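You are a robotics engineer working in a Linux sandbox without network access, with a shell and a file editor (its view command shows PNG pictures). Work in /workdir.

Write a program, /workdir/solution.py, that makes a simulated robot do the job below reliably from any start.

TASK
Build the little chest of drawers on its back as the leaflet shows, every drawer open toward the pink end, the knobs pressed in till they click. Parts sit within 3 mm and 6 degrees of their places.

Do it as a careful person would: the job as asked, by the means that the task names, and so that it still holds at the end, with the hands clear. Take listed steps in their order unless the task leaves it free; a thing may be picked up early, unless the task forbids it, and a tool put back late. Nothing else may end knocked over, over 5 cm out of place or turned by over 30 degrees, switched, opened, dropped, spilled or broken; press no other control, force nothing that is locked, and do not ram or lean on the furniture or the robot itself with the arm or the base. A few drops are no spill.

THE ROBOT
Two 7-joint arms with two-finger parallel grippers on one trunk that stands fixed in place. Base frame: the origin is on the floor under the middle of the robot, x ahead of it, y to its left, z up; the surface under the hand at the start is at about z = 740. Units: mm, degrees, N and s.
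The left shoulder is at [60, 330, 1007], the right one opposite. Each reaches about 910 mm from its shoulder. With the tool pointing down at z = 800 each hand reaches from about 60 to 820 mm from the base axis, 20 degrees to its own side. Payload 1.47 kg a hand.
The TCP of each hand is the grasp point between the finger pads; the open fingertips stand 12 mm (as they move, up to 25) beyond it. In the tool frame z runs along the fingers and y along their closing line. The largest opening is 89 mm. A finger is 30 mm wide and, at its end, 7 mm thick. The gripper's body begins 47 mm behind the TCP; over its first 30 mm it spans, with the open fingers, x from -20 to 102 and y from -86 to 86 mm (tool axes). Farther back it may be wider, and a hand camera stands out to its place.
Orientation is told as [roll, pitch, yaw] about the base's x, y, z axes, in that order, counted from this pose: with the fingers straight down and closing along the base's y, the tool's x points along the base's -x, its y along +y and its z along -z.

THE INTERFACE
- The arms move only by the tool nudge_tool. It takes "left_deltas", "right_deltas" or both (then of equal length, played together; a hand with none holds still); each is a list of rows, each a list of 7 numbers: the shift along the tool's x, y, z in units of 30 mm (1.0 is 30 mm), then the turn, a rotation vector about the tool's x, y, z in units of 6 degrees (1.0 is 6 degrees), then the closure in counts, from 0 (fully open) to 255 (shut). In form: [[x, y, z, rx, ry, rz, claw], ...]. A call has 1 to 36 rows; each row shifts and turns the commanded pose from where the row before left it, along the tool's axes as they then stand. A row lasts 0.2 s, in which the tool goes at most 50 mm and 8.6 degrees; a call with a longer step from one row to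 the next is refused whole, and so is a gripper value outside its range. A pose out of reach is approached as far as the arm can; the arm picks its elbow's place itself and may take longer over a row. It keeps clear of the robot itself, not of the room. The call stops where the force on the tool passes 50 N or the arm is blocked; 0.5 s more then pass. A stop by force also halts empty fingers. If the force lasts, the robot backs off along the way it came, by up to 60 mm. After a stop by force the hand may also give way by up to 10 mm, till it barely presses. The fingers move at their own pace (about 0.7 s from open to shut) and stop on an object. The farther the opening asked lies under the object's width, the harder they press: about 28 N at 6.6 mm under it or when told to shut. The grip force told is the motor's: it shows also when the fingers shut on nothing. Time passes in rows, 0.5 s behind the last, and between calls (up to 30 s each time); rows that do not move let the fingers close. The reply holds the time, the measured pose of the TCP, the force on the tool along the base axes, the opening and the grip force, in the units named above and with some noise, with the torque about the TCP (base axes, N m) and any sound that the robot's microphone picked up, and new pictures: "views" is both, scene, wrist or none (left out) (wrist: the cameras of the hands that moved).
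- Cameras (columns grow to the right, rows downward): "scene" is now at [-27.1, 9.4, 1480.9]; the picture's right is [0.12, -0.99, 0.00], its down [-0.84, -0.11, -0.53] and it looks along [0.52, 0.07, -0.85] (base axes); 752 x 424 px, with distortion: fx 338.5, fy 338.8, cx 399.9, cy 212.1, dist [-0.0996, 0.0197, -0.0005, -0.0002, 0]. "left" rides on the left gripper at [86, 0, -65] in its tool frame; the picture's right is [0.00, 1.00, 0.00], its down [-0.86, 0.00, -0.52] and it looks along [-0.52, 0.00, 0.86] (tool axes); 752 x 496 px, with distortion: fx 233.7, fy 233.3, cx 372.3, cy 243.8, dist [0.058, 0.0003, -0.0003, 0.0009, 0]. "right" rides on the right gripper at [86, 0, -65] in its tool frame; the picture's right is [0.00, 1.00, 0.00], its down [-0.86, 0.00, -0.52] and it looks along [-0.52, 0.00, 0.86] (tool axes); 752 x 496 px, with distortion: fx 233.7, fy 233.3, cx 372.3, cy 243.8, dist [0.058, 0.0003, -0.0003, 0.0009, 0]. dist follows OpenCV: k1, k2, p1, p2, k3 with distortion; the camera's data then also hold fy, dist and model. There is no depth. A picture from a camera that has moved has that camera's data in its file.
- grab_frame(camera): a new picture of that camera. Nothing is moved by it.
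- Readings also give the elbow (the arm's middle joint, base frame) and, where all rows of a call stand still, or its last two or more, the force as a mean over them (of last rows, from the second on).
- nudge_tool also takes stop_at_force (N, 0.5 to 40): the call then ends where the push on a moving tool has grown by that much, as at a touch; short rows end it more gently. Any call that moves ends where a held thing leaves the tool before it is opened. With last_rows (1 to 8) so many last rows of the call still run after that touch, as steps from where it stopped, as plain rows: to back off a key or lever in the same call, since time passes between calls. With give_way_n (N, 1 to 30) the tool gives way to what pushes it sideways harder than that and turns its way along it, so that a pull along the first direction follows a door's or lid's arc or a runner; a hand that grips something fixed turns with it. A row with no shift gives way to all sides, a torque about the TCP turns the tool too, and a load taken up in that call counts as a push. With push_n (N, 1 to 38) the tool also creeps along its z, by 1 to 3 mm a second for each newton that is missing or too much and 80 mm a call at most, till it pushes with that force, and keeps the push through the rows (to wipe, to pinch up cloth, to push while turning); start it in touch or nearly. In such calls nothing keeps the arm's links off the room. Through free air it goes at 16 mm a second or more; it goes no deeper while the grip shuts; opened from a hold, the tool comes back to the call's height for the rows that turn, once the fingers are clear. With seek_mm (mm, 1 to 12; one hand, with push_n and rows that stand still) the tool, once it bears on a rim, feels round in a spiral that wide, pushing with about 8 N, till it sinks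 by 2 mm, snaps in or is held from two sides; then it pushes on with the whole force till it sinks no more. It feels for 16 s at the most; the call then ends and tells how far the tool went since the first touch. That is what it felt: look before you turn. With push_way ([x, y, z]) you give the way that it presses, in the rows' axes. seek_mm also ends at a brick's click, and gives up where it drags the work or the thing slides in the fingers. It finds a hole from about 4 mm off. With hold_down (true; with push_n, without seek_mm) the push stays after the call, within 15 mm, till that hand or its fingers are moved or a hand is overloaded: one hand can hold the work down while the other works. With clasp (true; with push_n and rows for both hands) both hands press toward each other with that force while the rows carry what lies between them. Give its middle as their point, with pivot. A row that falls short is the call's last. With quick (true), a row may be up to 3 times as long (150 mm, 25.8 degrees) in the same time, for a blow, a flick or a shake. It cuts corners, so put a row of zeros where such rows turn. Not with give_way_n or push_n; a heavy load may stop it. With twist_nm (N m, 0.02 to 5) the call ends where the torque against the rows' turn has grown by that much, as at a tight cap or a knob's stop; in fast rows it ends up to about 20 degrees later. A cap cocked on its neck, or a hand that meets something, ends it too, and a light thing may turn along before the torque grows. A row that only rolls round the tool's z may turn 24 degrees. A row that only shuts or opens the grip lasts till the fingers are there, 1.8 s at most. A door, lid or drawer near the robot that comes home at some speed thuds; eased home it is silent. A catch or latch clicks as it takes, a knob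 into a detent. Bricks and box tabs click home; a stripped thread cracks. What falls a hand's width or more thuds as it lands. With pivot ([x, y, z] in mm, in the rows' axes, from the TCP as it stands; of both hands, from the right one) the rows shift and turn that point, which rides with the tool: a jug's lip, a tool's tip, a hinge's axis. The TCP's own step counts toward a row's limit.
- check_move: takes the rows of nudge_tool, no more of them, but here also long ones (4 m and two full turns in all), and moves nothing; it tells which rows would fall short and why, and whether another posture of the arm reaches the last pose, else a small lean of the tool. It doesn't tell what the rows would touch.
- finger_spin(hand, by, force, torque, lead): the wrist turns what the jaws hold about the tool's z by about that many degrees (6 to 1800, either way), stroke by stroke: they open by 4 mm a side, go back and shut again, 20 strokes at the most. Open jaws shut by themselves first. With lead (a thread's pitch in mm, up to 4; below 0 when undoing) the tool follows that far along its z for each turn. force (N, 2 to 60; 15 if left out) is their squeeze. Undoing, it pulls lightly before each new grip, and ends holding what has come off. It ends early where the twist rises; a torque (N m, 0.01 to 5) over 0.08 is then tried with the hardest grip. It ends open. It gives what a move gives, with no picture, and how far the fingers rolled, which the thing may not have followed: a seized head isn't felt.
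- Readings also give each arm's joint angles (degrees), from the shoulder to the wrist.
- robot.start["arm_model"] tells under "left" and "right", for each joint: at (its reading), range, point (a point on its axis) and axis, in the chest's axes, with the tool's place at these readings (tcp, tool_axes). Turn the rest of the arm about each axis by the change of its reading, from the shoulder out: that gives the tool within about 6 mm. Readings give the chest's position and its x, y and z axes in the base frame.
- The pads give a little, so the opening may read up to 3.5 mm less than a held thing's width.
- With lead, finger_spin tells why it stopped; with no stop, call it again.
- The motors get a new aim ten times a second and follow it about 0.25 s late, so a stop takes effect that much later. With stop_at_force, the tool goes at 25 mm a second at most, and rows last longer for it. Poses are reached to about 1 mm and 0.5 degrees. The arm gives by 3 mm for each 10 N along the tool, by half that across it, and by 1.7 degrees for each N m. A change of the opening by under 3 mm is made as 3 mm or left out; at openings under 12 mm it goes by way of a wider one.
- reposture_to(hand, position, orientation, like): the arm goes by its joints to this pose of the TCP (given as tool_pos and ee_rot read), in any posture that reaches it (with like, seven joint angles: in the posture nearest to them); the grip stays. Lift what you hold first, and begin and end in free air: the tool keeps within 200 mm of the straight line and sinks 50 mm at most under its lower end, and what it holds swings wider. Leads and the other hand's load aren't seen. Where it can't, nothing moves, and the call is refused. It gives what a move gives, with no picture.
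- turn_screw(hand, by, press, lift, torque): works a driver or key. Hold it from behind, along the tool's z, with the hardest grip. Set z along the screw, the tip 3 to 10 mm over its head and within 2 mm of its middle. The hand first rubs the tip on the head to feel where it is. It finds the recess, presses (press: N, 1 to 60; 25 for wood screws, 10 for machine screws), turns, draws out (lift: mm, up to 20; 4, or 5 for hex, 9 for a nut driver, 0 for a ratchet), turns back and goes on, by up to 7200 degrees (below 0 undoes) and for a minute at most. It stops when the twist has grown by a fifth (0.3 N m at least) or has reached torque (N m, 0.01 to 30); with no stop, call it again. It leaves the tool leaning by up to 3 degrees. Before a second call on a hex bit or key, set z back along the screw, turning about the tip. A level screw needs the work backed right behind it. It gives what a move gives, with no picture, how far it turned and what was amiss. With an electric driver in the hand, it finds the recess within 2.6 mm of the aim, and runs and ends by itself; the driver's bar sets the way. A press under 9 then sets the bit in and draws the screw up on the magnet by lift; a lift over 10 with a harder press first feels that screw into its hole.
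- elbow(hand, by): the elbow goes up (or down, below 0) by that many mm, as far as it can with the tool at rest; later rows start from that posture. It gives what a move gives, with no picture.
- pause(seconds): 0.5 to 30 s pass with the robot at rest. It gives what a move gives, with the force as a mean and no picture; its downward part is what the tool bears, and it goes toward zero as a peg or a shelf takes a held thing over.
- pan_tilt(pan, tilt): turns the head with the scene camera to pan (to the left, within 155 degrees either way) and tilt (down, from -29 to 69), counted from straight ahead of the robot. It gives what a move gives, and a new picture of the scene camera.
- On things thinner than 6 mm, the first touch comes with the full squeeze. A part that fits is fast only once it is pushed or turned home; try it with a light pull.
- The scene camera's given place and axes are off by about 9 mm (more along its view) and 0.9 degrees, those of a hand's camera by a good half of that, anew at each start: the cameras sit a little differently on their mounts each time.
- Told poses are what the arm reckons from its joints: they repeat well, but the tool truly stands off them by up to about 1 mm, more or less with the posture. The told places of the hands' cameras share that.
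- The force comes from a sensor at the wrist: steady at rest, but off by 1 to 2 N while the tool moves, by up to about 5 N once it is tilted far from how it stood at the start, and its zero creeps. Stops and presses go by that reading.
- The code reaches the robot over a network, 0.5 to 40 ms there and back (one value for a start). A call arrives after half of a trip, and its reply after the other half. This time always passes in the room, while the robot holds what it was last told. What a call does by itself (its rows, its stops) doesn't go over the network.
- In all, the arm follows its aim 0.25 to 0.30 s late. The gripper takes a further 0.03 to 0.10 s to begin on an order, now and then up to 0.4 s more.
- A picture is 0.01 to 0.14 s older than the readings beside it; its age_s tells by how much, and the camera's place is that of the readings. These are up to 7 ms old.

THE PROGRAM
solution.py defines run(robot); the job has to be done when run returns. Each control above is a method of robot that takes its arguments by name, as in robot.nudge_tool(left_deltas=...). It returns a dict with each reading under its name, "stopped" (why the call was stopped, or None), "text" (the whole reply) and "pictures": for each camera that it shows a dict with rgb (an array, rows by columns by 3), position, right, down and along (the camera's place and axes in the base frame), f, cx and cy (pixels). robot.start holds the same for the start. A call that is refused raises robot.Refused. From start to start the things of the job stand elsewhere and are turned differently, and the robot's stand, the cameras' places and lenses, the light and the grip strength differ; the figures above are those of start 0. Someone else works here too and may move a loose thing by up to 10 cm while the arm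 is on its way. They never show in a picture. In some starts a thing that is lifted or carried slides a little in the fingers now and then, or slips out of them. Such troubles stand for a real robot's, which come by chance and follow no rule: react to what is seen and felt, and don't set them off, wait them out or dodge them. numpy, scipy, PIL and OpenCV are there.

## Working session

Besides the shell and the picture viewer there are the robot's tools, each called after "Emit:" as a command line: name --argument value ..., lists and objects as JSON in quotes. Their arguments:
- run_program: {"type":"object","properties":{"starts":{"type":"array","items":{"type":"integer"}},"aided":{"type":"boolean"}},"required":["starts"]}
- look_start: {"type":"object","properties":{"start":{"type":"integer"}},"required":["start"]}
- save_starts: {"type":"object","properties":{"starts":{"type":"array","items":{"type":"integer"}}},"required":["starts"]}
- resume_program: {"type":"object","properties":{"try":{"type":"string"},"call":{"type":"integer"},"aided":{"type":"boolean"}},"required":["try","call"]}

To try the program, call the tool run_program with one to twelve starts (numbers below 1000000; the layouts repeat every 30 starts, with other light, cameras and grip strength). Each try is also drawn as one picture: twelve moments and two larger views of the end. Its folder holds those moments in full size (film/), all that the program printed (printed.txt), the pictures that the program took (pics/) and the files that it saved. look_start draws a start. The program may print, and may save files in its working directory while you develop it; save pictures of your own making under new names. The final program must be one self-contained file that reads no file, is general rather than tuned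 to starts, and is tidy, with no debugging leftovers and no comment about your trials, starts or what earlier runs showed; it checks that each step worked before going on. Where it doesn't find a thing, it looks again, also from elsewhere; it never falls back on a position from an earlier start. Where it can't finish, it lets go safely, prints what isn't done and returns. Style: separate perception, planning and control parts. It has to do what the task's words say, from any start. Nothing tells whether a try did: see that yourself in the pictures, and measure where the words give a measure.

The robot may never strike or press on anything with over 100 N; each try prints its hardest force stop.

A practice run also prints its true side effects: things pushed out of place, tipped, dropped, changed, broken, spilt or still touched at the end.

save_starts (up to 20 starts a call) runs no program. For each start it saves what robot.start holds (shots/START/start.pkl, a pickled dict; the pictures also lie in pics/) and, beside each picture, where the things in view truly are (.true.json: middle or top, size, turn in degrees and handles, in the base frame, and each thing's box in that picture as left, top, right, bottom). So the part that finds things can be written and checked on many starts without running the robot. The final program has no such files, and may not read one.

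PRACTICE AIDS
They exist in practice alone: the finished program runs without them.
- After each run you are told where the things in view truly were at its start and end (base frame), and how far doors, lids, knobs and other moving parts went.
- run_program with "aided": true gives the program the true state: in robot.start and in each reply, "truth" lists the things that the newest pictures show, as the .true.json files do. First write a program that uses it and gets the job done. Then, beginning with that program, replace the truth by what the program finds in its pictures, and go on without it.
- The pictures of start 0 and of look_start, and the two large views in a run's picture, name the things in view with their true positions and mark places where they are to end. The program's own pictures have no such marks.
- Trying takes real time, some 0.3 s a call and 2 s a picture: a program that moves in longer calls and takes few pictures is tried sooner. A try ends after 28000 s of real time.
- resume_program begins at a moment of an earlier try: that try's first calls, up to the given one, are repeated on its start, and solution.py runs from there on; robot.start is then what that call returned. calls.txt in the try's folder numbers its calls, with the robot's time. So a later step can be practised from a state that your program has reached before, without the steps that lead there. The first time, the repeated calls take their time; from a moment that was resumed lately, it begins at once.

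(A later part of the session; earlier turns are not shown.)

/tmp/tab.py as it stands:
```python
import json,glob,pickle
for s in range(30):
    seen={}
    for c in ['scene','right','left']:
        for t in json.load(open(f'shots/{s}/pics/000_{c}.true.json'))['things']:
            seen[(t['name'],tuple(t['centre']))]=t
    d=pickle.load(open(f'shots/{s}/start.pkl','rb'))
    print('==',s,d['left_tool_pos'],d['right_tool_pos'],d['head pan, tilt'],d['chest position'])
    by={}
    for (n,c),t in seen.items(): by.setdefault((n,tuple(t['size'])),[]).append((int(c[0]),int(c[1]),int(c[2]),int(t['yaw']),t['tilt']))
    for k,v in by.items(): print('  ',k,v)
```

```bash
cd /workdir; mkdir -p v; python3 - <<'E'
import cv2,numpy as np
ims=[cv2.imread(f'shots/{s}/pics/000_scene.png')[20:330,170:690] for s in range(12)]
rows=[np.hstack(ims[i:i+3]) for i in range(0,12,3)]
cv2.imwrite('v/m0.png',np.vstack(rows))
im=cv2.imread('shots/1/pics/000_scene.png')[20:320,220:620]
cv2.imwrite('v/m1.png',cv2.resize(im,None,fx=4,fy=4,interpolation=cv2.INTER_CUBIC))
E
python3 /tmp/tab.py | tail -n +146 | grep -v divider
```

```text
   ('gold chest back', (132.0, 143.0, 16.0)) [(512, 178, 748, 76, 0)]
   ('blue chest sleeve', (125.0, 136.0, 60.0)) [(319, 246, 770, -60, 0)]
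   ('pink little drawer', (54.0, 38.0, 60.0)) [(328, -127, 770, -170, 0), (480, 29, 770, -75, 0)]
   ('white little drawer', (54.0, 38.0, 60.0)) [(289, -229, 770, -32, 0), (293, 7, 770, -96, 0)]
   ('teal little drawer', (54.0, 38.0, 60.0)) [(250, -138, 770, -174, 0), (398, -8, 770, -45, 0)]
   ('drawer knob', (14.0, 14.0, 22.0)) [(303, 119, 747, 5, 90), (452, -91, 747, -177, 90), (597, -67, 747, 153, 90), (433, -127, 747, -43, 90), (588, -192, 747, 13, 90)]
== 17 [435.0, 157.0, 1064.5] [495.6, -204.1, 987.9] [13.1, 57.3] [-0.1, -0.1, 1007.0]
   ('gold chest back', (132.0, 143.0, 16.0)) [(425, 114, 748, -12, 0)]
   ('blue chest sleeve', (125.0, 136.0, 60.0)) [(366, 368, 770, -172, 0)]
   ('pink little drawer', (54.0, 38.0, 60.0)) [(295, -112, 770, -124, 0), (510, -16, 770, -105, 0)]
   ('white little drawer', (54.0, 38.0, 60.0)) [(325, -19, 770, -17, 0), (409, -22, 770, -78, 0)]
   ('teal little drawer', (54.0, 38.0, 60.0)) [(487, -104, 770, -87, 0), (458, -216, 770, 64, 0)]
   ('drawer knob', (14.0, 14.0, 22.0)) [(631, 144, 747, 133, 90), (537, -255, 747, 143, 90), (630, -107, 747, -51, 90), (654, -193, 747, 26, 90), (437, -119, 747, 0, 90)]
== 18 [443.8, 309.3, 1050.5] [387.2, -54.8, 1059.0] [22.4, 57.2] [0.1, -0.2, 1007.0]
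   ('gold chest back', (132.0, 143.0, 16.0)) [(396, 205, 748, 176, 0)]
   ('blue chest sleeve', (125.0, 136.0, 60.0)) [(358, 417, 770, -149, 0)]
   ('pink little drawer', (54.0, 38.0, 60.0)) [(260, 85, 770, 140, 0), (411, 52, 770, -92, 0)]
   ('white little drawer', (54.0, 38.0, 60.0)) [(351, 31, 770, -96, 0), (434, -38, 770, -87, 0)]
   ('teal little drawer', (54.0, 38.0, 60.0)) [(351, -124, 770, -168, 0), (476, -158, 770, -90, 0)]
   ('drawer knob', (14.0, 14.0, 22.0)) [(628, -111, 747, -173, 90), (597, -201, 747, -1, 90), (478, 25, 747, 34, 90), (424, -138, 747, 7, 90), (551, 177, 747, 105, 90)]
== 19 [414.5, 336.1, 1079.7] [457.9, -68.8, 1001.3] [21.9, 55.1] [0.1, 0.0, 1007.0]
   ('gold chest back', (132.0, 143.0, 16.0)) [(550, 180, 748, 4, 0)]
   ('blue chest sleeve', (125.0, 136.0, 60.0)) [(433, 365, 770, -27, 0)]
   ('pink little drawer', (54.0, 38.0, 60.0)) [(451, 36, 770, 53, 0), (520, 15, 770, -94, 0)]
   ('white little drawer', (54.0, 38.0, 60.0)) [(504, -154, 770, -95, 0), (588, -26, 770, 162, 0)]
   ('teal little drawer', (54.0, 38.0, 60.0)) [(378, -56, 770, 70, 0), (590, -134, 770, -122, 0)]
   ('drawer knob', (14.0, 14.0, 22.0)) [(699, 237, 747, 68, 90), (584, 53, 747, -19, 90), (691, 85, 747, -174, 90), (666, 122, 747, -71, 90), (696, 180, 747, 63, 90)]
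== 20 [383.7, 258.4, 1061.8] [380.6, -88.2, 1061.2] [21.2, 59.2] [0.1, 0.2, 1006.8]
   ('gold chest back', (132.0, 143.0, 16.0)) [(420, 208, 748, -107, 0)]
   ('blue chest sleeve', (125.0, 136.0, 60.0)) [(345, 409, 770, 84, 0)]
   ('pink little drawer', (54.0, 38.0, 60.0)) [(287, 68, 770, -129, 0), (481, 63, 770, -26, 0)]
   ('white little drawer', (54.0, 38.0, 60.0)) [(319, -15, 770, -110, 0), (403, 1, 770, -105, 0)]
   ('teal little drawer', (54.0, 38.0, 60.0)) [(286, -117, 770, -110, 0), (467, -100, 770, -90, 0)]
   ('drawer knob', (14.0, 14.0, 22.0)) [(364, -98, 747, 152, 90), (514, -92, 747, 70, 90), (564, 309, 747, 116, 90), (564, 199, 747, 17, 90), (433, -159, 747, -9, 90)]
== 21 [477.6, 280.5, 994.9] [450.5, -106.0, 1054.1] [7.1, 53.5] [-0.1, 0.2, 1007.0]
   ('gold chest back', (132.0, 143.0, 16.0)) [(583, 211, 748, -95, 0)]
   ('blue chest sleeve', (125.0, 136.0, 60.0)) [(449, 386, 770, 62, 0)]
   ('pink little drawer', (54.0, 38.0, 60.0)) [(410, 103, 770, -19, 0), (500, 66, 770, -104, 0)]
   ('white little drawer', (54.0, 38.0, 60.0)) [(425, -4, 770, 9, 0), (550, -40, 770, -31, 0)]
   ('teal little drawer', (54.0, 38.0, 60.0)) [(453, -119, 770, -109, 0), (517, -111, 770, -91, 0)]
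   ('drawer knob', (14.0, 14.0, 22.0)) [(765, -33, 747, -178, 90), (468, -185, 747, 17, 90), (592, 73, 747, -141, 90), (713, -97, 747, -13, 90), (683, -196, 747, -12, 90)]
== 22 [398.8, 235.9, 1040.7] [454.8, -85.2, 1010.3] [9.1, 53.0] [0.1, 0.2, 1006.9]
   ('gold chest back', (132.0, 143.0, 16.0)) [(539, 203, 748, 102, 0)]
   ('blue chest sleeve', (125.0, 136.0, 60.0)) [(454, 377, 770, 177, 0)]
   ('pink little drawer', (54.0, 38.0, 60.0)) [(374, 106, 770, 109, 0), (461, 60, 770, -63, 0)]
   ('white little drawer', (54.0, 38.0, 60.0)) [(395, -26, 770, -68, 0), (514, -38, 770, -99, 0)]
   ('teal little drawer', (54.0, 38.0, 60.0)) [(475, -135, 770, -73, 0), (598, -27, 770, -113, 0)]
   ('drawer knob', (14.0, 14.0, 22.0)) [(784, -79, 747, 10, 90), (682, 212, 747, 174, 90), (615, 33, 747, -72, 90), (661, 271, 747, 117, 90), (592, -146, 747, -12, 90)]
== 23 [454.7, 279.7, 1038.0] [372.2, -121.2, 1081.2] [8.5, 59.3] [-0.1, 0.1, 1006.9]
   ('gold chest back', (132.0, 143.0, 16.0)) [(451, 122, 748, 61, 0)]
   ('blue chest sleeve', (125.0, 136.0, 60.0)) [(328, 342, 770, 64, 0)]
   ('pink little drawer', (54.0, 38.0, 60.0)) [(305, 81, 770, -87, 0), (413, -26, 770, -112, 0)]
   ('white little drawer', (54.0, 38.0, 60.0)) [(298, -70, 770, -79, 0), (423, -115, 770, -143, 0)]
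   ('teal little drawer', (54.0, 38.0, 60.0)) [(266, -164, 770, -124, 0), (366, -223, 770, -61, 0)]
   ('drawer knob', (14.0, 14.0, 22.0)) [(469, -209, 747, -65, 90), (490, -86, 747, 154, 90), (594, 28, 747, -75, 90), (508, -191, 747, 37, 90), (352, -12, 747, 91, 90)]
== 24 [423.7, 185.2, 1062.3] [434.4, -159.4, 1002.2] [3.0, 53.5] [-0.0, -0.1, 1007.1]
   ('gold chest back', (132.0, 143.0, 16.0)) [(540, 118, 748, -18, 0)]
   ('blue chest sleeve', (125.0, 136.0, 60.0)) [(464, 305, 770, 167, 0)]
   ('pink little drawer', (54.0, 38.0, 60.0)) [(360, 26, 770, -94, 0), (435, -17, 770, -86, 0)]
   ('white little drawer', (54.0, 38.0, 60.0)) [(526, -27, 770, -3, 0), (529, -131, 770, -106, 0)]
   ('teal little drawer', (54.0, 38.0, 60.0)) [(392, -171, 770, 135, 0), (479, -213, 770, -72, 0)]
   ('drawer knob', (14.0, 14.0, 22.0)) [(593, -160, 747, 156, 90), (586, -210, 747, 139, 90), (613, -283, 747, -116, 90), (734, -139, 747, -139, 90), (610, -31, 747, 144, 90)]
== 25 [427.8, 176.5, 1024.0] [596.2, -253.8, 992.2] [4.9, 57.1] [-0.0, -0.0, 1007.0]
   ('gold chest back', (132.0, 143.0, 16.0)) [(383, 123, 748, -113, 0)]
   ('blue chest sleeve', (125.0, 136.0, 60.0)) [(361, 359, 770, 7, 0)]
   ('pink little drawer', (54.0, 38.0, 60.0)) [(360, -45, 770, -100, 0), (435, -31, 770, -46, 0)]
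   ('white little drawer', (54.0, 38.0, 60.0)) [(281, -35, 770, -68, 0), (341, -127, 770, -103, 0)]
   ('teal little drawer', (54.0, 38.0, 60.0)) [(290, -239, 770, -66, 0), (368, -222, 770, 30, 0)]
   ('drawer knob', (14.0, 14.0, 22.0)) [(594, -106, 747, -58, 90), (654, -185, 747, -128, 90), (408, -152, 747, -97, 90), (700, -182, 747, 125, 90), (472, -158, 747, -160, 90)]
== 26 [419.0, 196.7, 1053.1] [528.9, -223.1, 988.7] [5.1, 55.3] [-0.1, -0.1, 1007.1]
   ('gold chest back', (132.0, 143.0, 16.0)) [(493, 113, 748, 120, 0)]
   ('blue chest sleeve', (125.0, 136.0, 60.0)) [(390, 307, 770, -110, 0)]
   ('pink little drawer', (54.0, 38.0, 60.0)) [(356, -1, 770, 85, 0), (447, -50, 770, -94, 0)]
   ('white little drawer', (54.0, 38.0, 60.0)) [(384, -136, 770, -43, 0), (458, -146, 770, -97, 0)]
   ('teal little drawer', (54.0, 38.0, 60.0)) [(350, -236, 770, 161, 0), (462, -226, 770, -70, 0)]
   ('drawer knob', (14.0, 14.0, 22.0)) [(650, -285, 747, -63, 90), (543, -121, 747, 132, 90), (637, 19, 747, -102, 90), (505, -76, 747, -40, 90), (717, -228, 747, 74, 90)]
== 27 [442.3, 137.6, 1047.4] [366.7, -137.0, 1076.0] [8.8, 57.4] [-0.2, -0.1, 1007.0]
   ('gold chest back', (132.0, 143.0, 16.0)) [(442, 102, 748, -91, 0)]
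   ('blue chest sleeve', (125.0, 136.0, 60.0)) [(318, 256, 770, -90, 0)]
   ('pink little drawer', (54.0, 38.0, 60.0)) [(323, 26, 770, -92, 0), (415, -64, 770, -44, 0)]
   ('white little drawer', (54.0, 38.0, 60.0)) [(321, -101, 770, -61, 0), (419, -140, 770, 163, 0)]
   ('teal little drawer', (54.0, 38.0, 60.0)) [(348, -257, 770, -111, 0), (420, -211, 770, -88, 0)]
   ('drawer knob', (14.0, 14.0, 22.0)) [(644, -242, 747, 53, 90), (573, 71, 747, 31, 90), (512, -269, 747, -154, 90), (512, -158, 747, 116, 90), (469, -249, 747, 57, 90)]
== 28 [458.9, 280.6, 1034.2] [447.3, -118.2, 996.1] [5.1, 57.3] [0.2, 0.0, 1007.0]
   ('gold chest back', (132.0, 143.0, 16.0)) [(519, 102, 748, -91, 0)]
   ('blue chest sleeve', (125.0, 136.0, 60.0)) [(380, 327, 770, 163, 0)]
   ('pink little drawer', (54.0, 38.0, 60.0)) [(360, -35, 770, -52, 0), (475, -45, 770, 45, 0)]
   ('white little drawer', (54.0, 38.0, 60.0)) [(401, -181, 770, -107, 0), (480, -143, 770, -92, 0)]
   ('teal little drawer', (54.0, 38.0, 60.0)) [(311, -168, 770, 164, 0), (534, -269, 770, -3, 0)]
   ('drawer knob', (14.0, 14.0, 22.0)) [(637, -76, 747, 56, 90), (585, 206, 747, -174, 90), (492, 223, 747, -5, 90), (394, 109, 747, -1, 90), (368, -251, 747, -24, 90)]
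== 29 [431.4, 314.6, 1009.7] [457.0, -73.5, 1031.5] [5.4, 52.2] [-0.1, -0.1, 1007.1]
   ('gold chest back', (132.0, 143.0, 16.0)) [(692, 191, 748, 2, 0)]
   ('blue chest sleeve', (125.0, 136.0, 60.0)) [(488, 244, 770, -161, 0)]
   ('pink little drawer', (54.0, 38.0, 60.0)) [(455, 76, 770, 94, 0), (535, 46, 770, -98, 0)]
   ('white little drawer', (54.0, 38.0, 60.0)) [(425, -20, 770, 34, 0), (566, -34, 770, 14, 0)]
   ('teal little drawer', (54.0, 38.0, 60.0)) [(470, -165, 770, 30, 0), (557, -158, 770, -78, 0)]
   ('drawer knob', (14.0, 14.0, 22.0)) [(630, -12, 747, 120, 90), (596, 217, 747, 86, 90), (634, 28, 747, -156, 90), (716, -205, 747, -169, 90), (606, -84, 747, 2, 90)]
```

View /workdir/v/m0.png

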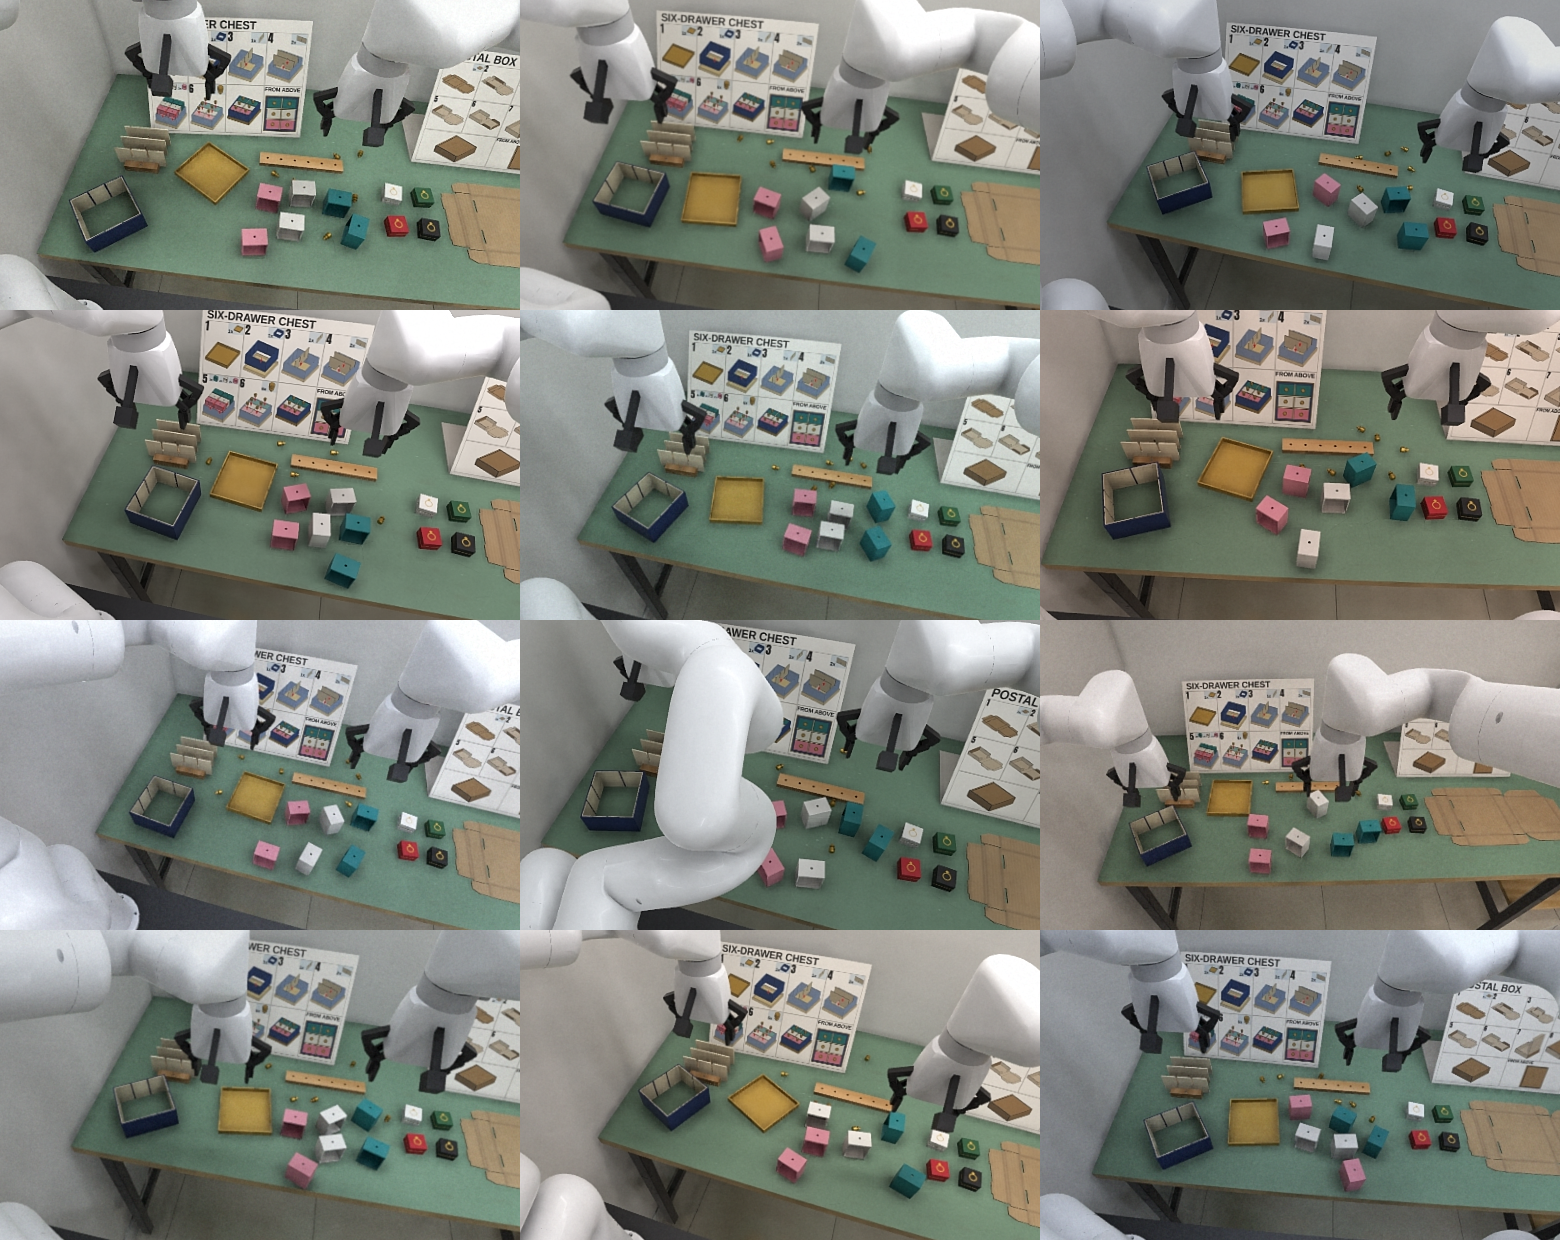

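View /workdir/v/m1.png

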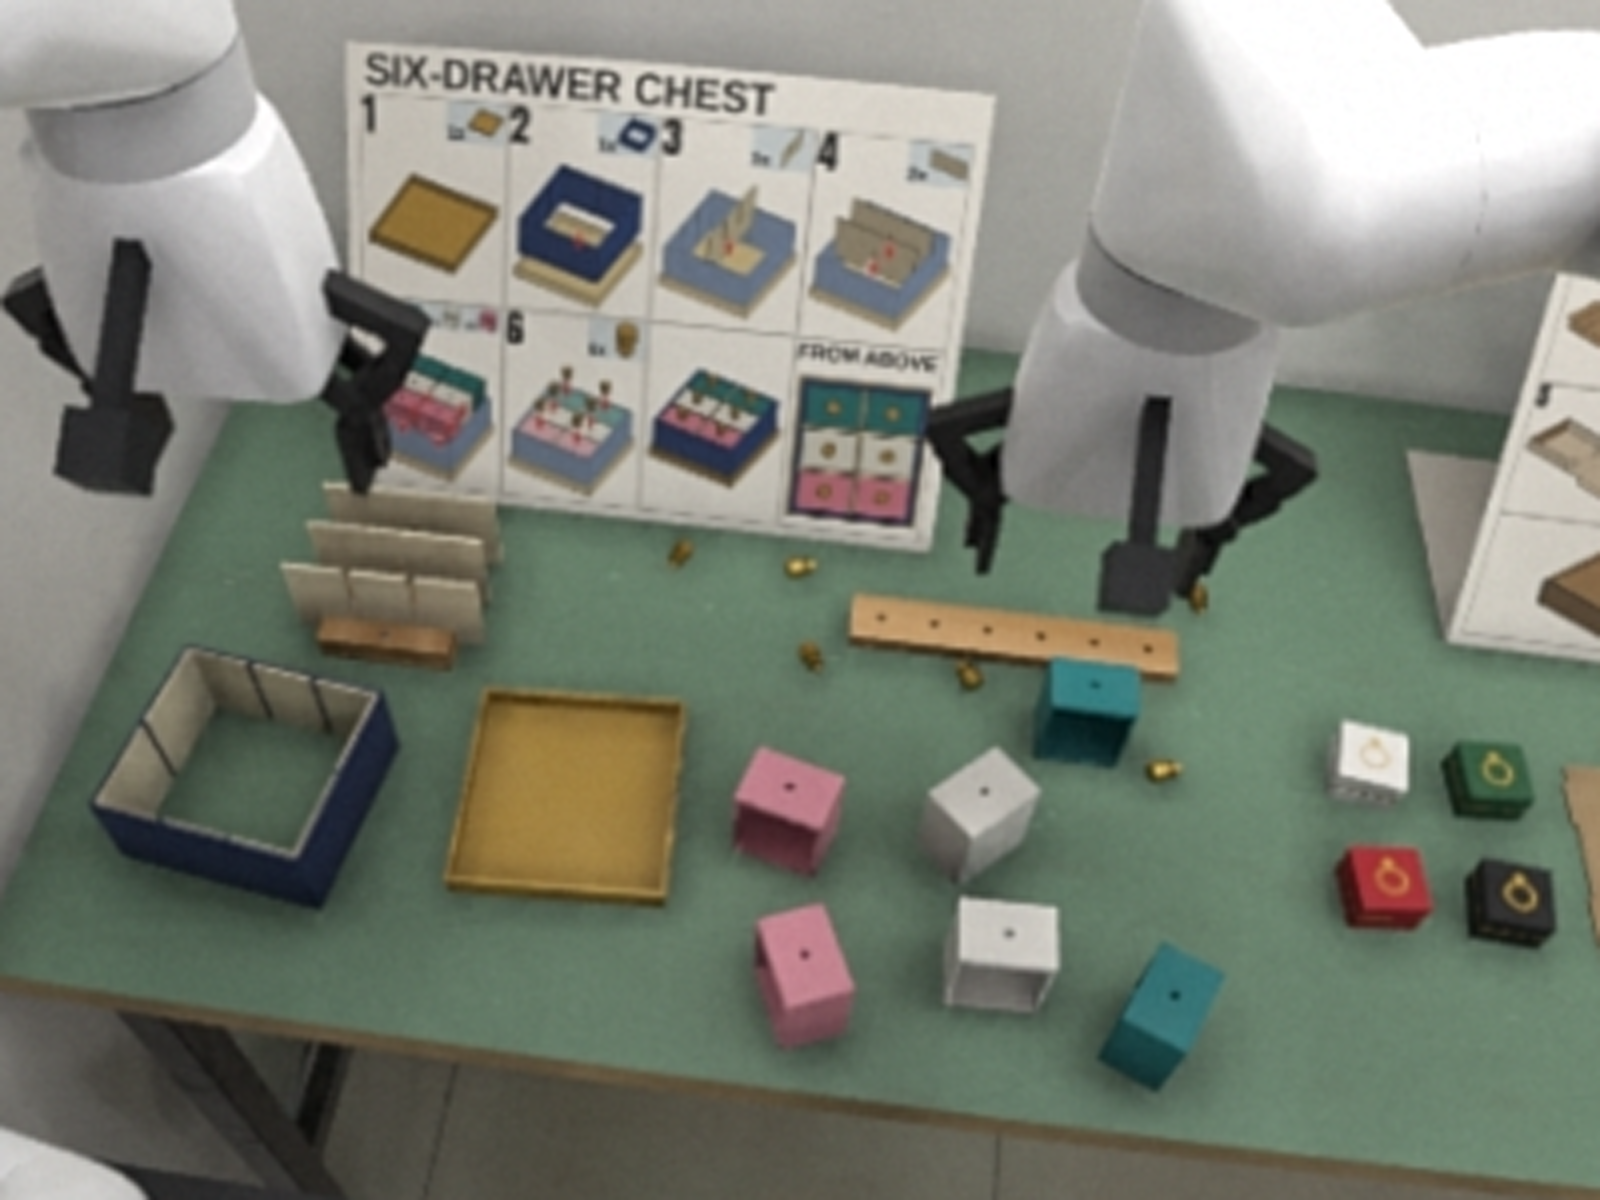

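```bash
cd /workdir; mkdir -p dev; cat > dev/xlib.py <<'E'
import numpy as np, cv2, pickle, math, time
from scipy.spatial.transform import Rotation as Rot
R0=np.diag([-1.,1.,-1.])
def rpy(r,p,y): return Rot.from_euler('xyz',[r,p,y],degrees=True).as_matrix()@R0
class X:
    def __init__(s,robot):
        s.r=robot; s.last=robot.start; s.n=0; s.log=[]
    def pose(s,h):
        return np.array(s.last[h+'_tool_pos']), rpy(*s.last[h+'_ee_rot'])
    def rows(s,p0,R0_,p1,R1,claw,step=40,turn=8):
        rv=Rot.from_matrix(R0_.T@R1).as_rotvec()
        n=max(1,int(math.ceil(max(np.linalg.norm(p1-p0)/step,np.degrees(np.linalg.norm(rv))/turn))))
        out=[];R=R0_
        for i in range(n):
            d=R.T@((p1-p0)/n)
            out.append([*(d/30),*(np.degrees(rv)/n/6),claw])
            R=R@Rot.from_rotvec(rv/n).as_matrix()
        return [[float(v) for v in r] for r in out]
    def go(s,h,p,R,claw=0,step=40,turn=8,**kw):
        p0,Ra=s.pose(h); rows=s.rows(p0,Ra,np.array(p,float),R,claw,step,turn)
        for i in range(0,len(rows),36):
            s.last=s.r.nudge_tool(**{h+'_deltas':rows[i:i+36]},**kw)
            if s.last['stopped']: break
        p2,R2=s.pose(h)
        print(h,'go',np.round(p,1),'err',np.round(p2-p,1),np.round(np.degrees(Rot.from_matrix(R2@R.T).as_rotvec()),1),'F',s.last[h+'_force'],'op',s.last[h+'_opening'],s.last['stopped'],s.last[h+'_joint angles'],'t',s.last['time_s'])
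        return s.last
    def snap(s,cam,name=None):
        r=s.r.grab_frame(camera=cam)
        s.log.append((name,cam,{k:v for k,v in r.items()}))
        return r
    def save(s):
        pickle.dump(s.log,open('log.pkl','wb'))
E
cat dev/xlib.py > solution.py; cat >> solution.py <<'E'
def run(robot):
    x=X(robot)
    print(robot.start.keys()); print(robot.start.get('truth'))
    print([a for a in dir(robot) if not a.startswith('__')])
    x.go('right',[420,-300,1000],rpy(0,0,0))
    print(x.last['text'])
    # leaflet
    x.go('left',[520,130,930],rpy(0,-30,0)); x.snap('left','leaf')
    x.go('left',[580,190,930],rpy(0,-35,0)); x.snap('left','leaf1')
    x.go('left',[580,60,930],rpy(0,-35,0)); x.snap('left','leaf2')
    x.go('left',[580,190,860],rpy(0,-35,0)); x.snap('left','leaf3')
    x.go('left',[580,60,860],rpy(0,-35,0)); x.snap('left','leaf4')
    x.go('left',[430,156,860],rpy(0,0,0)); x.snap('left','tray')
    x.go('left',[400,156,790],rpy(0,0,0)); x.snap('left','tray2')
    x.go('left',[400,156,860],rpy(0,0,0))
    x.go('left',[401,349,860],rpy(0,0,0)); x.snap('left','sleeve')
    x.go('left',[440,349,830],rpy(0,0,0)); x.snap('left','sleeve2')
    x.go('left',[520,300,850],rpy(0,0,0)); x.snap('left','div')
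    x.go('left',[570,300,880],rpy(0,0,60)); x.snap('left','div2')
    x.go('left',[400,350,1000],rpy(0,0,0))
    x.go('right',[561,-85,860],rpy(0,0,0)); x.snap('right','knob')
    x.go('right',[502,-215,860],rpy(0,0,0))
    x.go('right',[502,-225,775],rpy(0,0,0),claw=150); x.snap('right','knob2')
    x.go('right',[502,-225,860],rpy(0,0,0),claw=150)
    x.go('right',[344,-109,830],rpy(0,0,0),claw=0); x.snap('right','drawer')
    r=robot.check_move(right_deltas=[[-20,0,0,0,0,0,0]]); print(r)
    x.snap('scene','scene')
    x.save()
E
```

```text
(no output)
```

Emit:
run_program --starts '[1]' --aided true

```text
start 1: the program ran to its end; ended at 31 s after 35 calls; force stops 0; side effects: none; picture: runs/004_start1/film.png
truly, at the start (base frame, mm): gold chest back middle [430.0, 156.0, 748.0], turned -86.0 degrees; blue chest sleeve middle [401.0, 349.0, 770.0], turned 172.0 degrees; two-slot divider middle [539.0, 300.0, 776.0], turned -90.0 degrees; one-slot divider middle [576.0, 300.0, 776.0], turned -90.0 degrees; one-slot divider middle [612.0, 300.0, 776.0], turned -90.0 degrees; pink little drawer middle [315.0, 1.0, 770.0], turned -156.0 degrees; pink little drawer middle [421.0, 21.0, 770.0], turned -106.0 degrees; white little drawer middle [344.0, -109.0, 770.0], turned -88.0 degrees; white little drawer middle [434.0, -92.0, 770.0], turned 135.0 degrees; teal little drawer middle [318.0, -200.0, 770.0], turned 155.0 degrees; teal little drawer middle [522.0, -158.0, 770.0], turned -90.0 degrees; drawer knob middle [561.0, -85.0, 747.0], turned 39.0 degrees; drawer knob middle [502.0, -215.0, 747.0], turned -73.0 degrees; drawer knob middle [638.0, 33.0, 747.0], turned -69.0 degrees; drawer knob middle [649.0, -244.0, 747.0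], turned -175.0 degrees; drawer knob middle [635.0, 119.0, 747.0], turned 162.0 degrees
truly, at the end (base frame, mm): gold chest back middle [430.0, 156.0, 748.0], turned -86.0 degrees; blue chest sleeve middle [401.0, 349.0, 770.0], turned 172.0 degrees; two-slot divider middle [539.0, 300.0, 776.0], turned -90.0 degrees; one-slot divider middle [576.0, 300.0, 776.0], turned -90.0 degrees; one-slot divider middle [612.0, 300.0, 776.0], turned -90.0 degrees; pink little drawer middle [315.0, 1.0, 770.0], turned -156.0 degrees; pink little drawer middle [421.0, 21.0, 770.0], turned -106.0 degrees; white little drawer middle [344.0, -109.0, 770.0], turned -88.0 degrees; white little drawer middle [434.0, -92.0, 770.0], turned 135.0 degrees; teal little drawer middle [318.0, -200.0, 770.0], turned 155.0 degrees; teal little drawer middle [523.0, -158.0, 770.0], turned -90.0 degrees; drawer knob middle [561.0, -85.0, 747.0], turned 39.0 degrees; drawer knob middle [496.0, -217.0, 747.0], turned -163.0 degrees; drawer knob middle [638.0, 33.0, 747.0], turned -69.0 degrees; drawer knob middle [649.0, -244.0, 747.0], turned -175.0 degrees; drawer knob middle [635.0, 119.0, 747.0], turned 162.0 degrees
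ll short': 'row 1 (row 1: the arm is stretched; short by 198.0 mm and 0.0 degrees; no clear posture reaches the last pose from here)', 'truth': [{'name': 'gold chest back', 'centre': [430.0, 156.0, 748.0], 'size': [132.0, 143.0, 16.0], 'yaw': -86.0, 'tilt': 0, 'foot_top_z': [740.0, 756.0]}, {'name': 'blue chest sleeve', 'centre': [401.0, 349.0, 770.0], 'size': [125.0, 136.0, 60.0], 'yaw': 172.0, 'tilt': 0, 'foot_top_z': [740.0, 800.0]}, {'name': 'two-slot divider', 'centre': [539.0, 300.0, 776.0], 'size': [129.0, 3.0, 60.0], 'yaw': -90.0, 'tilt': 0, 'foot_top_z': [746.0, 806.0]}, {'name': 'one-slot divider', 'centre': [576.0, 300.0, 776.0], 'size': [118.0, 3.0, 60.0], 'yaw': -90.0, 'tilt': 2, 'foot_top_z': [746.0, 806.0]}, {'name': 'one-slot divider', 'centre': [612.0, 300.0, 776.0], 'size': [118.0, 3.0, 60.0], 'yaw': -90.0, 'tilt': 2, 'foot_top_z': [746.0, 806.0]}, {'name': 'pink little drawer', 'centre': [315.0, 1.0, 770.0], 'size': [54.0, 38.0, 60.0], 'yaw': -156.0, 'tilt': 0, 'foot_top_z': [740.0, 800.0]}, {'name': 'pink little drawer', 'centre': [421.0, 21.0, 770.0], 'size': [54.0, 38.0, 60.0], 'yaw': -106.0, 'tilt': 0, 'foot_top_z': [740.0, 800.0]}, {'name': 'white little drawer', 'centre': [344.0, -109.0, 770.0], 'size': [54.0, 38.0, 60.0], 'yaw': -88.0, 'tilt': 0, 'foot_top_z': [740.0, 800.0]}, {'name': 'white little drawer', 'centre': [434.0, -92.0, 770.0], 'size': [54.0, 38.0, 60.0], 'yaw': 135.0, 'tilt': 0, 'foot_top_z': [740.0, 800.0]}, {'name': 'teal little drawer', 'centre': [318.0, -200.0, 770.0], 'size': [54.0, 38.0, 60.0], 'yaw': 155.0, 'tilt': 0, 'foot_top_z': [740.0, 800.0]}, {'name': 'teal little drawer', 'centre': [523.0, -158.0, 770.0], 'size': [54.0, 38.0, 60.0], 'yaw': -90.0, 'tilt': 0, 'foot_top_z': [740.0, 800.0]}, {'name': 'drawer knob', 'centre':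 [561.0, -85.0, 747.0], 'size': [14.0, 14.0, 22.0], 'yaw': 39.0, 'tilt': 90, 'foot_top_z': [740.0, 754.0]}, {'name': 'drawer knob', 'centre': [496.0, -217.0, 747.0], 'size': [14.0, 14.0, 22.0], 'yaw': -163.0, 'tilt': 90, 'foot_top_z': [737.0, 757.0]}, {'name': 'drawer knob', 'centre': [638.0, 33.0, 747.0], 'size': [14.0, 14.0, 22.0], 'yaw': -69.0, 'tilt': 90, 'foot_top_z': [740.0, 754.0]}, {'name': 'drawer knob', 'centre': [649.0, -244.0, 747.0], 'size': [14.0, 14.0, 22.0], 'yaw': -175.0, 'tilt': 90, 'foot_top_z': [740.0, 754.0]}, {'name': 'drawer knob', 'centre': [635.0, 119.0, 747.0], 'size': [14.0, 14.0, 22.0], 'yaw': 162.0, 'tilt': 90, 'foot_top_z': [740.0, 754.0]}], 'pictures': {}}
```

```bash
cd /workdir; ls runs/004_start1 runs/004_start1/pics runs/004_start1/film; cut -c1-420 runs/004_start1/printed.txt; cat runs/004_start1/calls.txt | cut -c1-200 | head -8
```

```text
runs/004_start1:
calls.txt
film
film.png
log.pkl
pics
printed.txt
solution.py

runs/004_start1/film:
00_0s.png
01_5s.png
02_5s.png
03_11s.png
04_18s.png
05_18s.png
06_24s.png
07_24s.png
08_31s.png
09_31s.png
10_31s.png
11_31s.png

runs/004_start1/pics:
000_left.json
000_left.png
000_right.json
000_right.png
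000_scene.json
000_scene.png
003_left.json
003_left.png
006_left.json
006_left.png
008_left.json
008_left.png
010_left.json
010_left.png
012_left.json
012_left.png
015_left.json
015_left.png
017_left.json
017_left.png
020_left.json
020_left.png
022_left.json
022_left.png
025_left.json
025_left.png
027_left.json
027_left.png
031_right.json
031_right.png
034_right.json
034_right.png
038_right.json
038_right.png
040_scene.json
040_scene.png
dict_keys(['stopped', 'text', 'time_s', 'left_tool_pos', 'left_ee_rot', 'left_force', 'left_wrist_torque', 'left_opening', 'left_finger_force', 'left_joint angles', 'left_elbow', 'right_tool_pos', 'right_ee_rot', 'right_force', 'right_wrist_torque', 'right_opening', 'right_finger_force', 'right_joint angles', 'right_elbow', 'chest position', 'chest axes', 'head pan, tilt', 'truth', 'pictures', 'arm_model'])
[{'name': 'gold chest back', 'centre': [430.0, 156.0, 748.0], 'size': [132.0, 143.0, 16.0], 'yaw': -86.0, 'tilt': 0, 'foot_top_z': [740.0, 756.0]}, {'name': 'blue chest sleeve', 'centre': [401.0, 349.0, 770.0], 'size': [125.0, 136.0, 60.0], 'yaw': 172.0, 'tilt': 0, 'foot_top_z': [740.0, 800.0]}, {'name': 'two-slot divider', 'centre': [539.0, 300.0, 776.0], 'size': [129.0, 3.0, 60.0], 'yaw': -90.0, 'tilt': 0, 'foot_to
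['Refused', '_answer', '_n', 'start']
right go [ 420 -300 1000] err [ 0.3  0.5 -0.1] [0. 0. 0.] F [0.1, -0.2, 0.2] op 88.9 None [18.2, -22.7, -11.6, 133.3, -4.7, 69.0, -170.9] t 2.4
time_s: 2.4
left_tool_pos: [383.6, 258.4, 1073.6]
left_ee_rot: [0.0, 0.0, -0.1]
left_force: [0.0, 0.2, 0.0]
left_wrist_torque: [-0.03, 0.01, 0.0]
left_opening: 88.9
left_finger_force: 0.2
left_joint angles: [8.5, -28.6, 3.0, 126.3, 1.4, 82.4, -169.1]
left_elbow: [-34.0, 341.0, 1289.0]
right_tool_pos: [420.3, -299.5, 999.9]
right_ee_rot: [0.0, 0.0, 0.0]
right_force: [0.1, -0.2, 0.2]
right_wrist_torque: [0.03, 0.02, 0.0]
right_opening: 88.9
right_finger_force: 0.0
right_joint angles: [18.2, -22.7, -11.6, 133.3, -4.7, 69.0, -170.9]
right_elbow: [0.9, -360.0, 1297.2]
right joints allow a turn about the tool's z of: [360.0, -10.0]
chest position: [-0.1, 0.0, 1007.0]
chest axes: [[1.0, 0.0, 0.0], [0.0, 1.0, 0.0], [0.0, 0.0, 1.0]]
head pan, tilt: [7.5, 56.3]
left go [520 130 930] err [ 0.4 -0.6  0.1] [ 0.2  0.2 -0. ] F [-0.4, 0.4, -0.2] op 88.9 None [2.0, -5.1, 23.0, 138.8, -30.0, 21.3, -128.9] t 4.3
left go [580 190 930] err [0.2 0.7 0.5] [-0.1 -0.2  0. ] F [-0.2, 0.4, -0.3] op 88.9 None [-4.1, 0.8, 17.5, 135.7, -40.8, 12.0, -128.9] t 5.4
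left go [580  60 930] err [ 0.2  0.4 -0.4] [ 0.  -0.1  0.2] F [-0.2, 0.5, -0.2] op 88.9 None [7.2, 10.7, 23.1, 121.5, -52.4, 26.1, -107.5] t 6.8
left go [580 190 860] err [-0.7 -0.6  0. ] [-0.1  0.2 -0.5] F [0.0, 0.5, -0.4] op 88.9 None [-0.8, 11.4, 11.2, 132.2, -74.0, 7.6, -99.3] t 8.3
left go [580  60 860] err [ 1.2 -0.1  0.1] [-0.1 -0.2  0.2] F [-0.3, 0.1, -0.3] op 88.9 None [10.9, 19.1, 18.0, 120.8, -69.6, 22.2, -91.4] t 9.7
left go [430 156 860] err [-0.2  0.4  0.5] [-0.2  0.1  0.2] F [0.0, 0.0, 0.1] op 88.9 None [-7.8, -2.9, 32.8, 138.8, 2.5, 43.6, -156.6] t 11.3
left go [400 156 790] err [-0.7 -0.7 -1. ] [ 0.4  0.1 -0.2] F [-0.3, 0.1, -0.1] op 88.9 None [-6.3, 4.3, 33.1, 146.9, -5.3, 29.9, -148.9] t 12.2
left go [400 156 860] err [0.4 0.6 1. ] [-0.2 -0.3 -0.2] F [-0.1, -0.2, -0.3] op 88.9 None [-5.7, -8.9, 32.7, 144.4, 7.2, 43.0, -158.7] t 13.4
left go [401 349 860] err [-0.7  0.7 -0.5] [-0.3  0.2  0. ] F [0.0, -0.1, -0.3] op 88.9 None [21.2, -16.4, -25.1, 151.7, -9.6, 43.9, -176.1] t 14.9
left go [440 349 830] err [0.6 0.3 0.6] [0.4 0.1 0.1] F [0.4, 0.2, -0.1] op 88.9 None [55.5, -6.2, -58.8, 145.7, -9.4, 37.9, -175.6] t 15.9
left go [520 300 850] err [-38.1  26.3  -5.9] [ 0.6 -0.4  0.3] F [0.0, 0.0, -0.3] op 88.9 stopped in row 3 (left hand): the arm was blocked (forearm on something outside); the commanded pose is now the measured one [107.5, -6.1, -106.8, 137.2, -9.8, 41.1, -171.6] t 18.0
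left go [570 300 880] err [-71.6  21.9 -26.7] [  1.5   0.1 -48.7] F [0.0, -0.2, 0.0] op 88.9 stopped in row 3 (left hand): the arm was blocked (forearm on something outside); the commanded pose is now the measured one [116.3, -8.3, -114.3, 133.2, -12.9, 43.6, -157.5] t 19.9
left go [ 400  350 1000] err [  97.6  -30.1 -147. ] [ 1.6 -0.7 10.9] F [0.1, 0.0, -0.1] op 88.9 stopped in row 1 (left hand): the arm was blocked (forearm on something outside); the commanded pose is now the measured one [112.9, -9.5, -110.5, 133.3, -15.2, 43.8, -155.9] t 20.8
right go [561 -85 860] err [-1.2 -0.9  1.1] [0.1 0.  0. ] F [-0.3, -0.2, 0.0] op 88.9 None [27.5, 22.9, -1.6, 104.9, 0.8, 52.2, -154.5] t 23.8
right go [ 502 -215  860] err [ 0.9  1.6 -0.4] [0. 0. 0.] F [0.1, -0.1, -0.1] op 88.9 None [19.2, 6.3, -4.5, 128.4, 0.7, 45.3, -165.8] t 25.9
right go [ 502 -225  775] err [1.7 0.4 1.9] [ 0.3 -0.1  0.1] F [-0.2, 1.1, 3.9] op 37.2 None [17.1, 16.4, -3.7, 131.7, 2.5, 31.8, -168.6] t 27.1
right go [ 502 -225  860] err [-1.4 -0.8 -2.4] [-0.3 -0.1 -0. ] F [0.1, 0.2, 0.1] op 36.9 None [17.2, 5.5, -3.7, 129.8, 0.0, 44.6, -166.6] t 28.2
right go [ 344 -109  830] err [-0.7 -0.5  0.4] [-0.2  0.1  0. ] F [0.1, 0.0, 0.1] op 88.9 None [29.0, -7.2, 9.2, 150.0, 1.7, 37.4, -143.2] t 30.5
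{'stopped': None, 'text': 'right hand would fall short: row 1 (row 1: the arm is stretched; short by 198.0 mm and 0.0 degrees; no clear posture reaches the last pose from here)', 'right hand would fall short': 'row 1 (row 1: the arm is stretched; short by 198.0 mm and 0.0 degrees; no clear posture reaches the last pose from here)', 'truth': [{'name': 'gold chest back', 'centre': [430.0, 156.0, 748.0], 'size': [132.0,
1 2.4 s nudge_tool
2 4.3 s nudge_tool
3 4.3 s grab_frame
4 5.4 s nudge_tool
5 5.5 s grab_frame
6 6.8 s nudge_tool
7 6.8 s grab_frame
8 8.3 s nudge_tool
```

View /workdir/runs/004_start1/film.png

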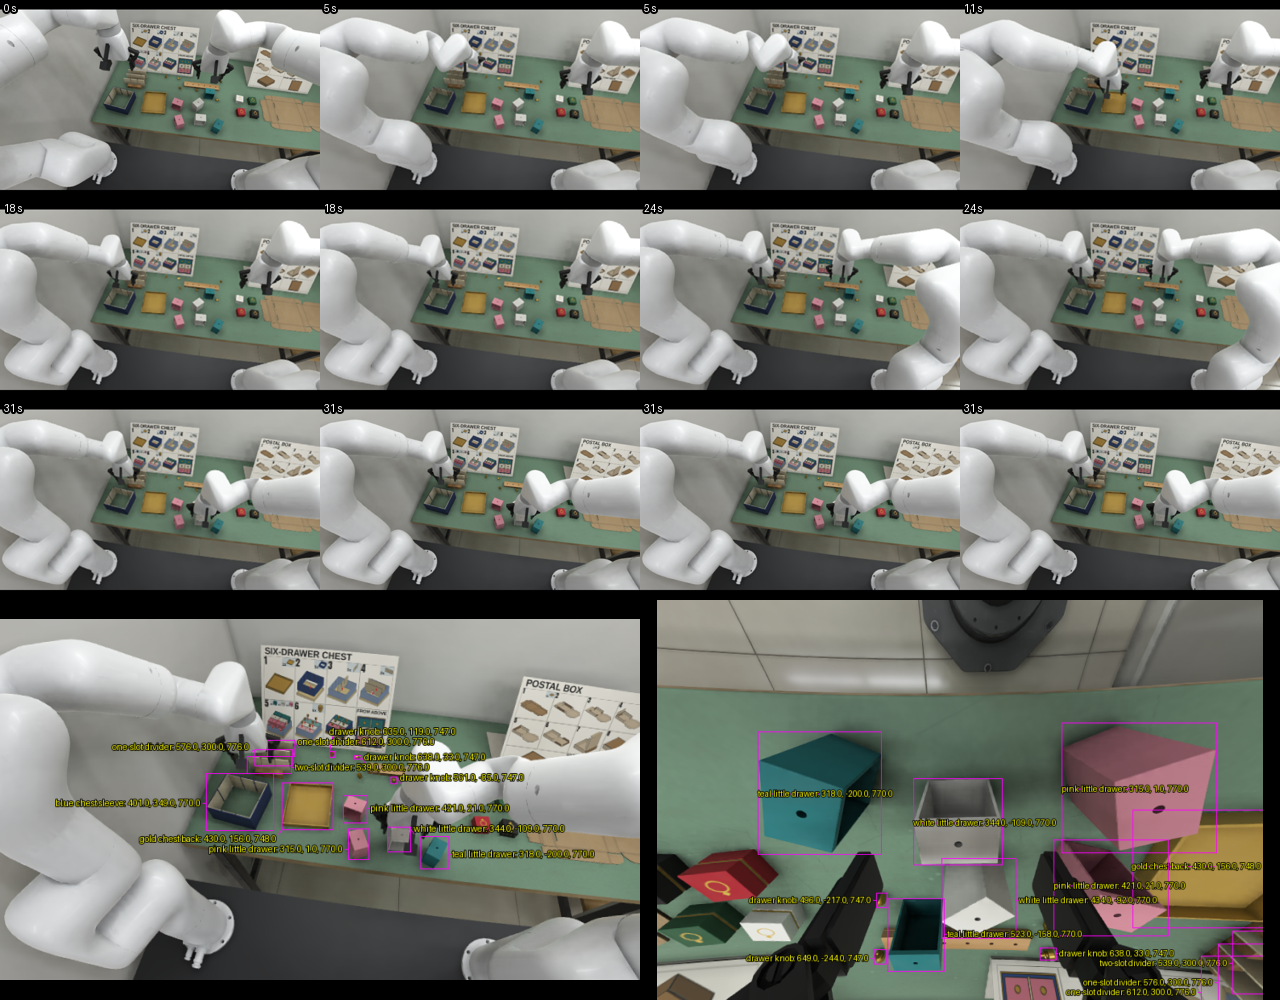

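```bash
cd /workdir; python3 - <<'E'
import cv2,numpy as np
d='runs/004_start1/pics/'
ims=[cv2.rotate(cv2.imread(d+f'{n:03d}_left.png'),cv2.ROTATE_180) for n in (6,8,10,12)]
cv2.imwrite('v/a.png',np.vstack([np.hstack(ims[:2]),np.hstack(ims[2:])]))
ims=[cv2.rotate(cv2.imread(d+f'{n:03d}_left.png'),cv2.ROTATE_180) for n in (15,17,20,22)]
cv2.imwrite('v/b.png',np.vstack([np.hstack(ims[:2]),np.hstack(ims[2:])]))
ims=[cv2.rotate(cv2.imread(d+n+'.png'),cv2.ROTATE_180) for n in ('025_left','031_right','034_right','038_right')]
cv2.imwrite('v/c.png',np.vstack([np.hstack(ims[:2]),np.hstack(ims[2:])]))
E
```

```text
(no output)
```

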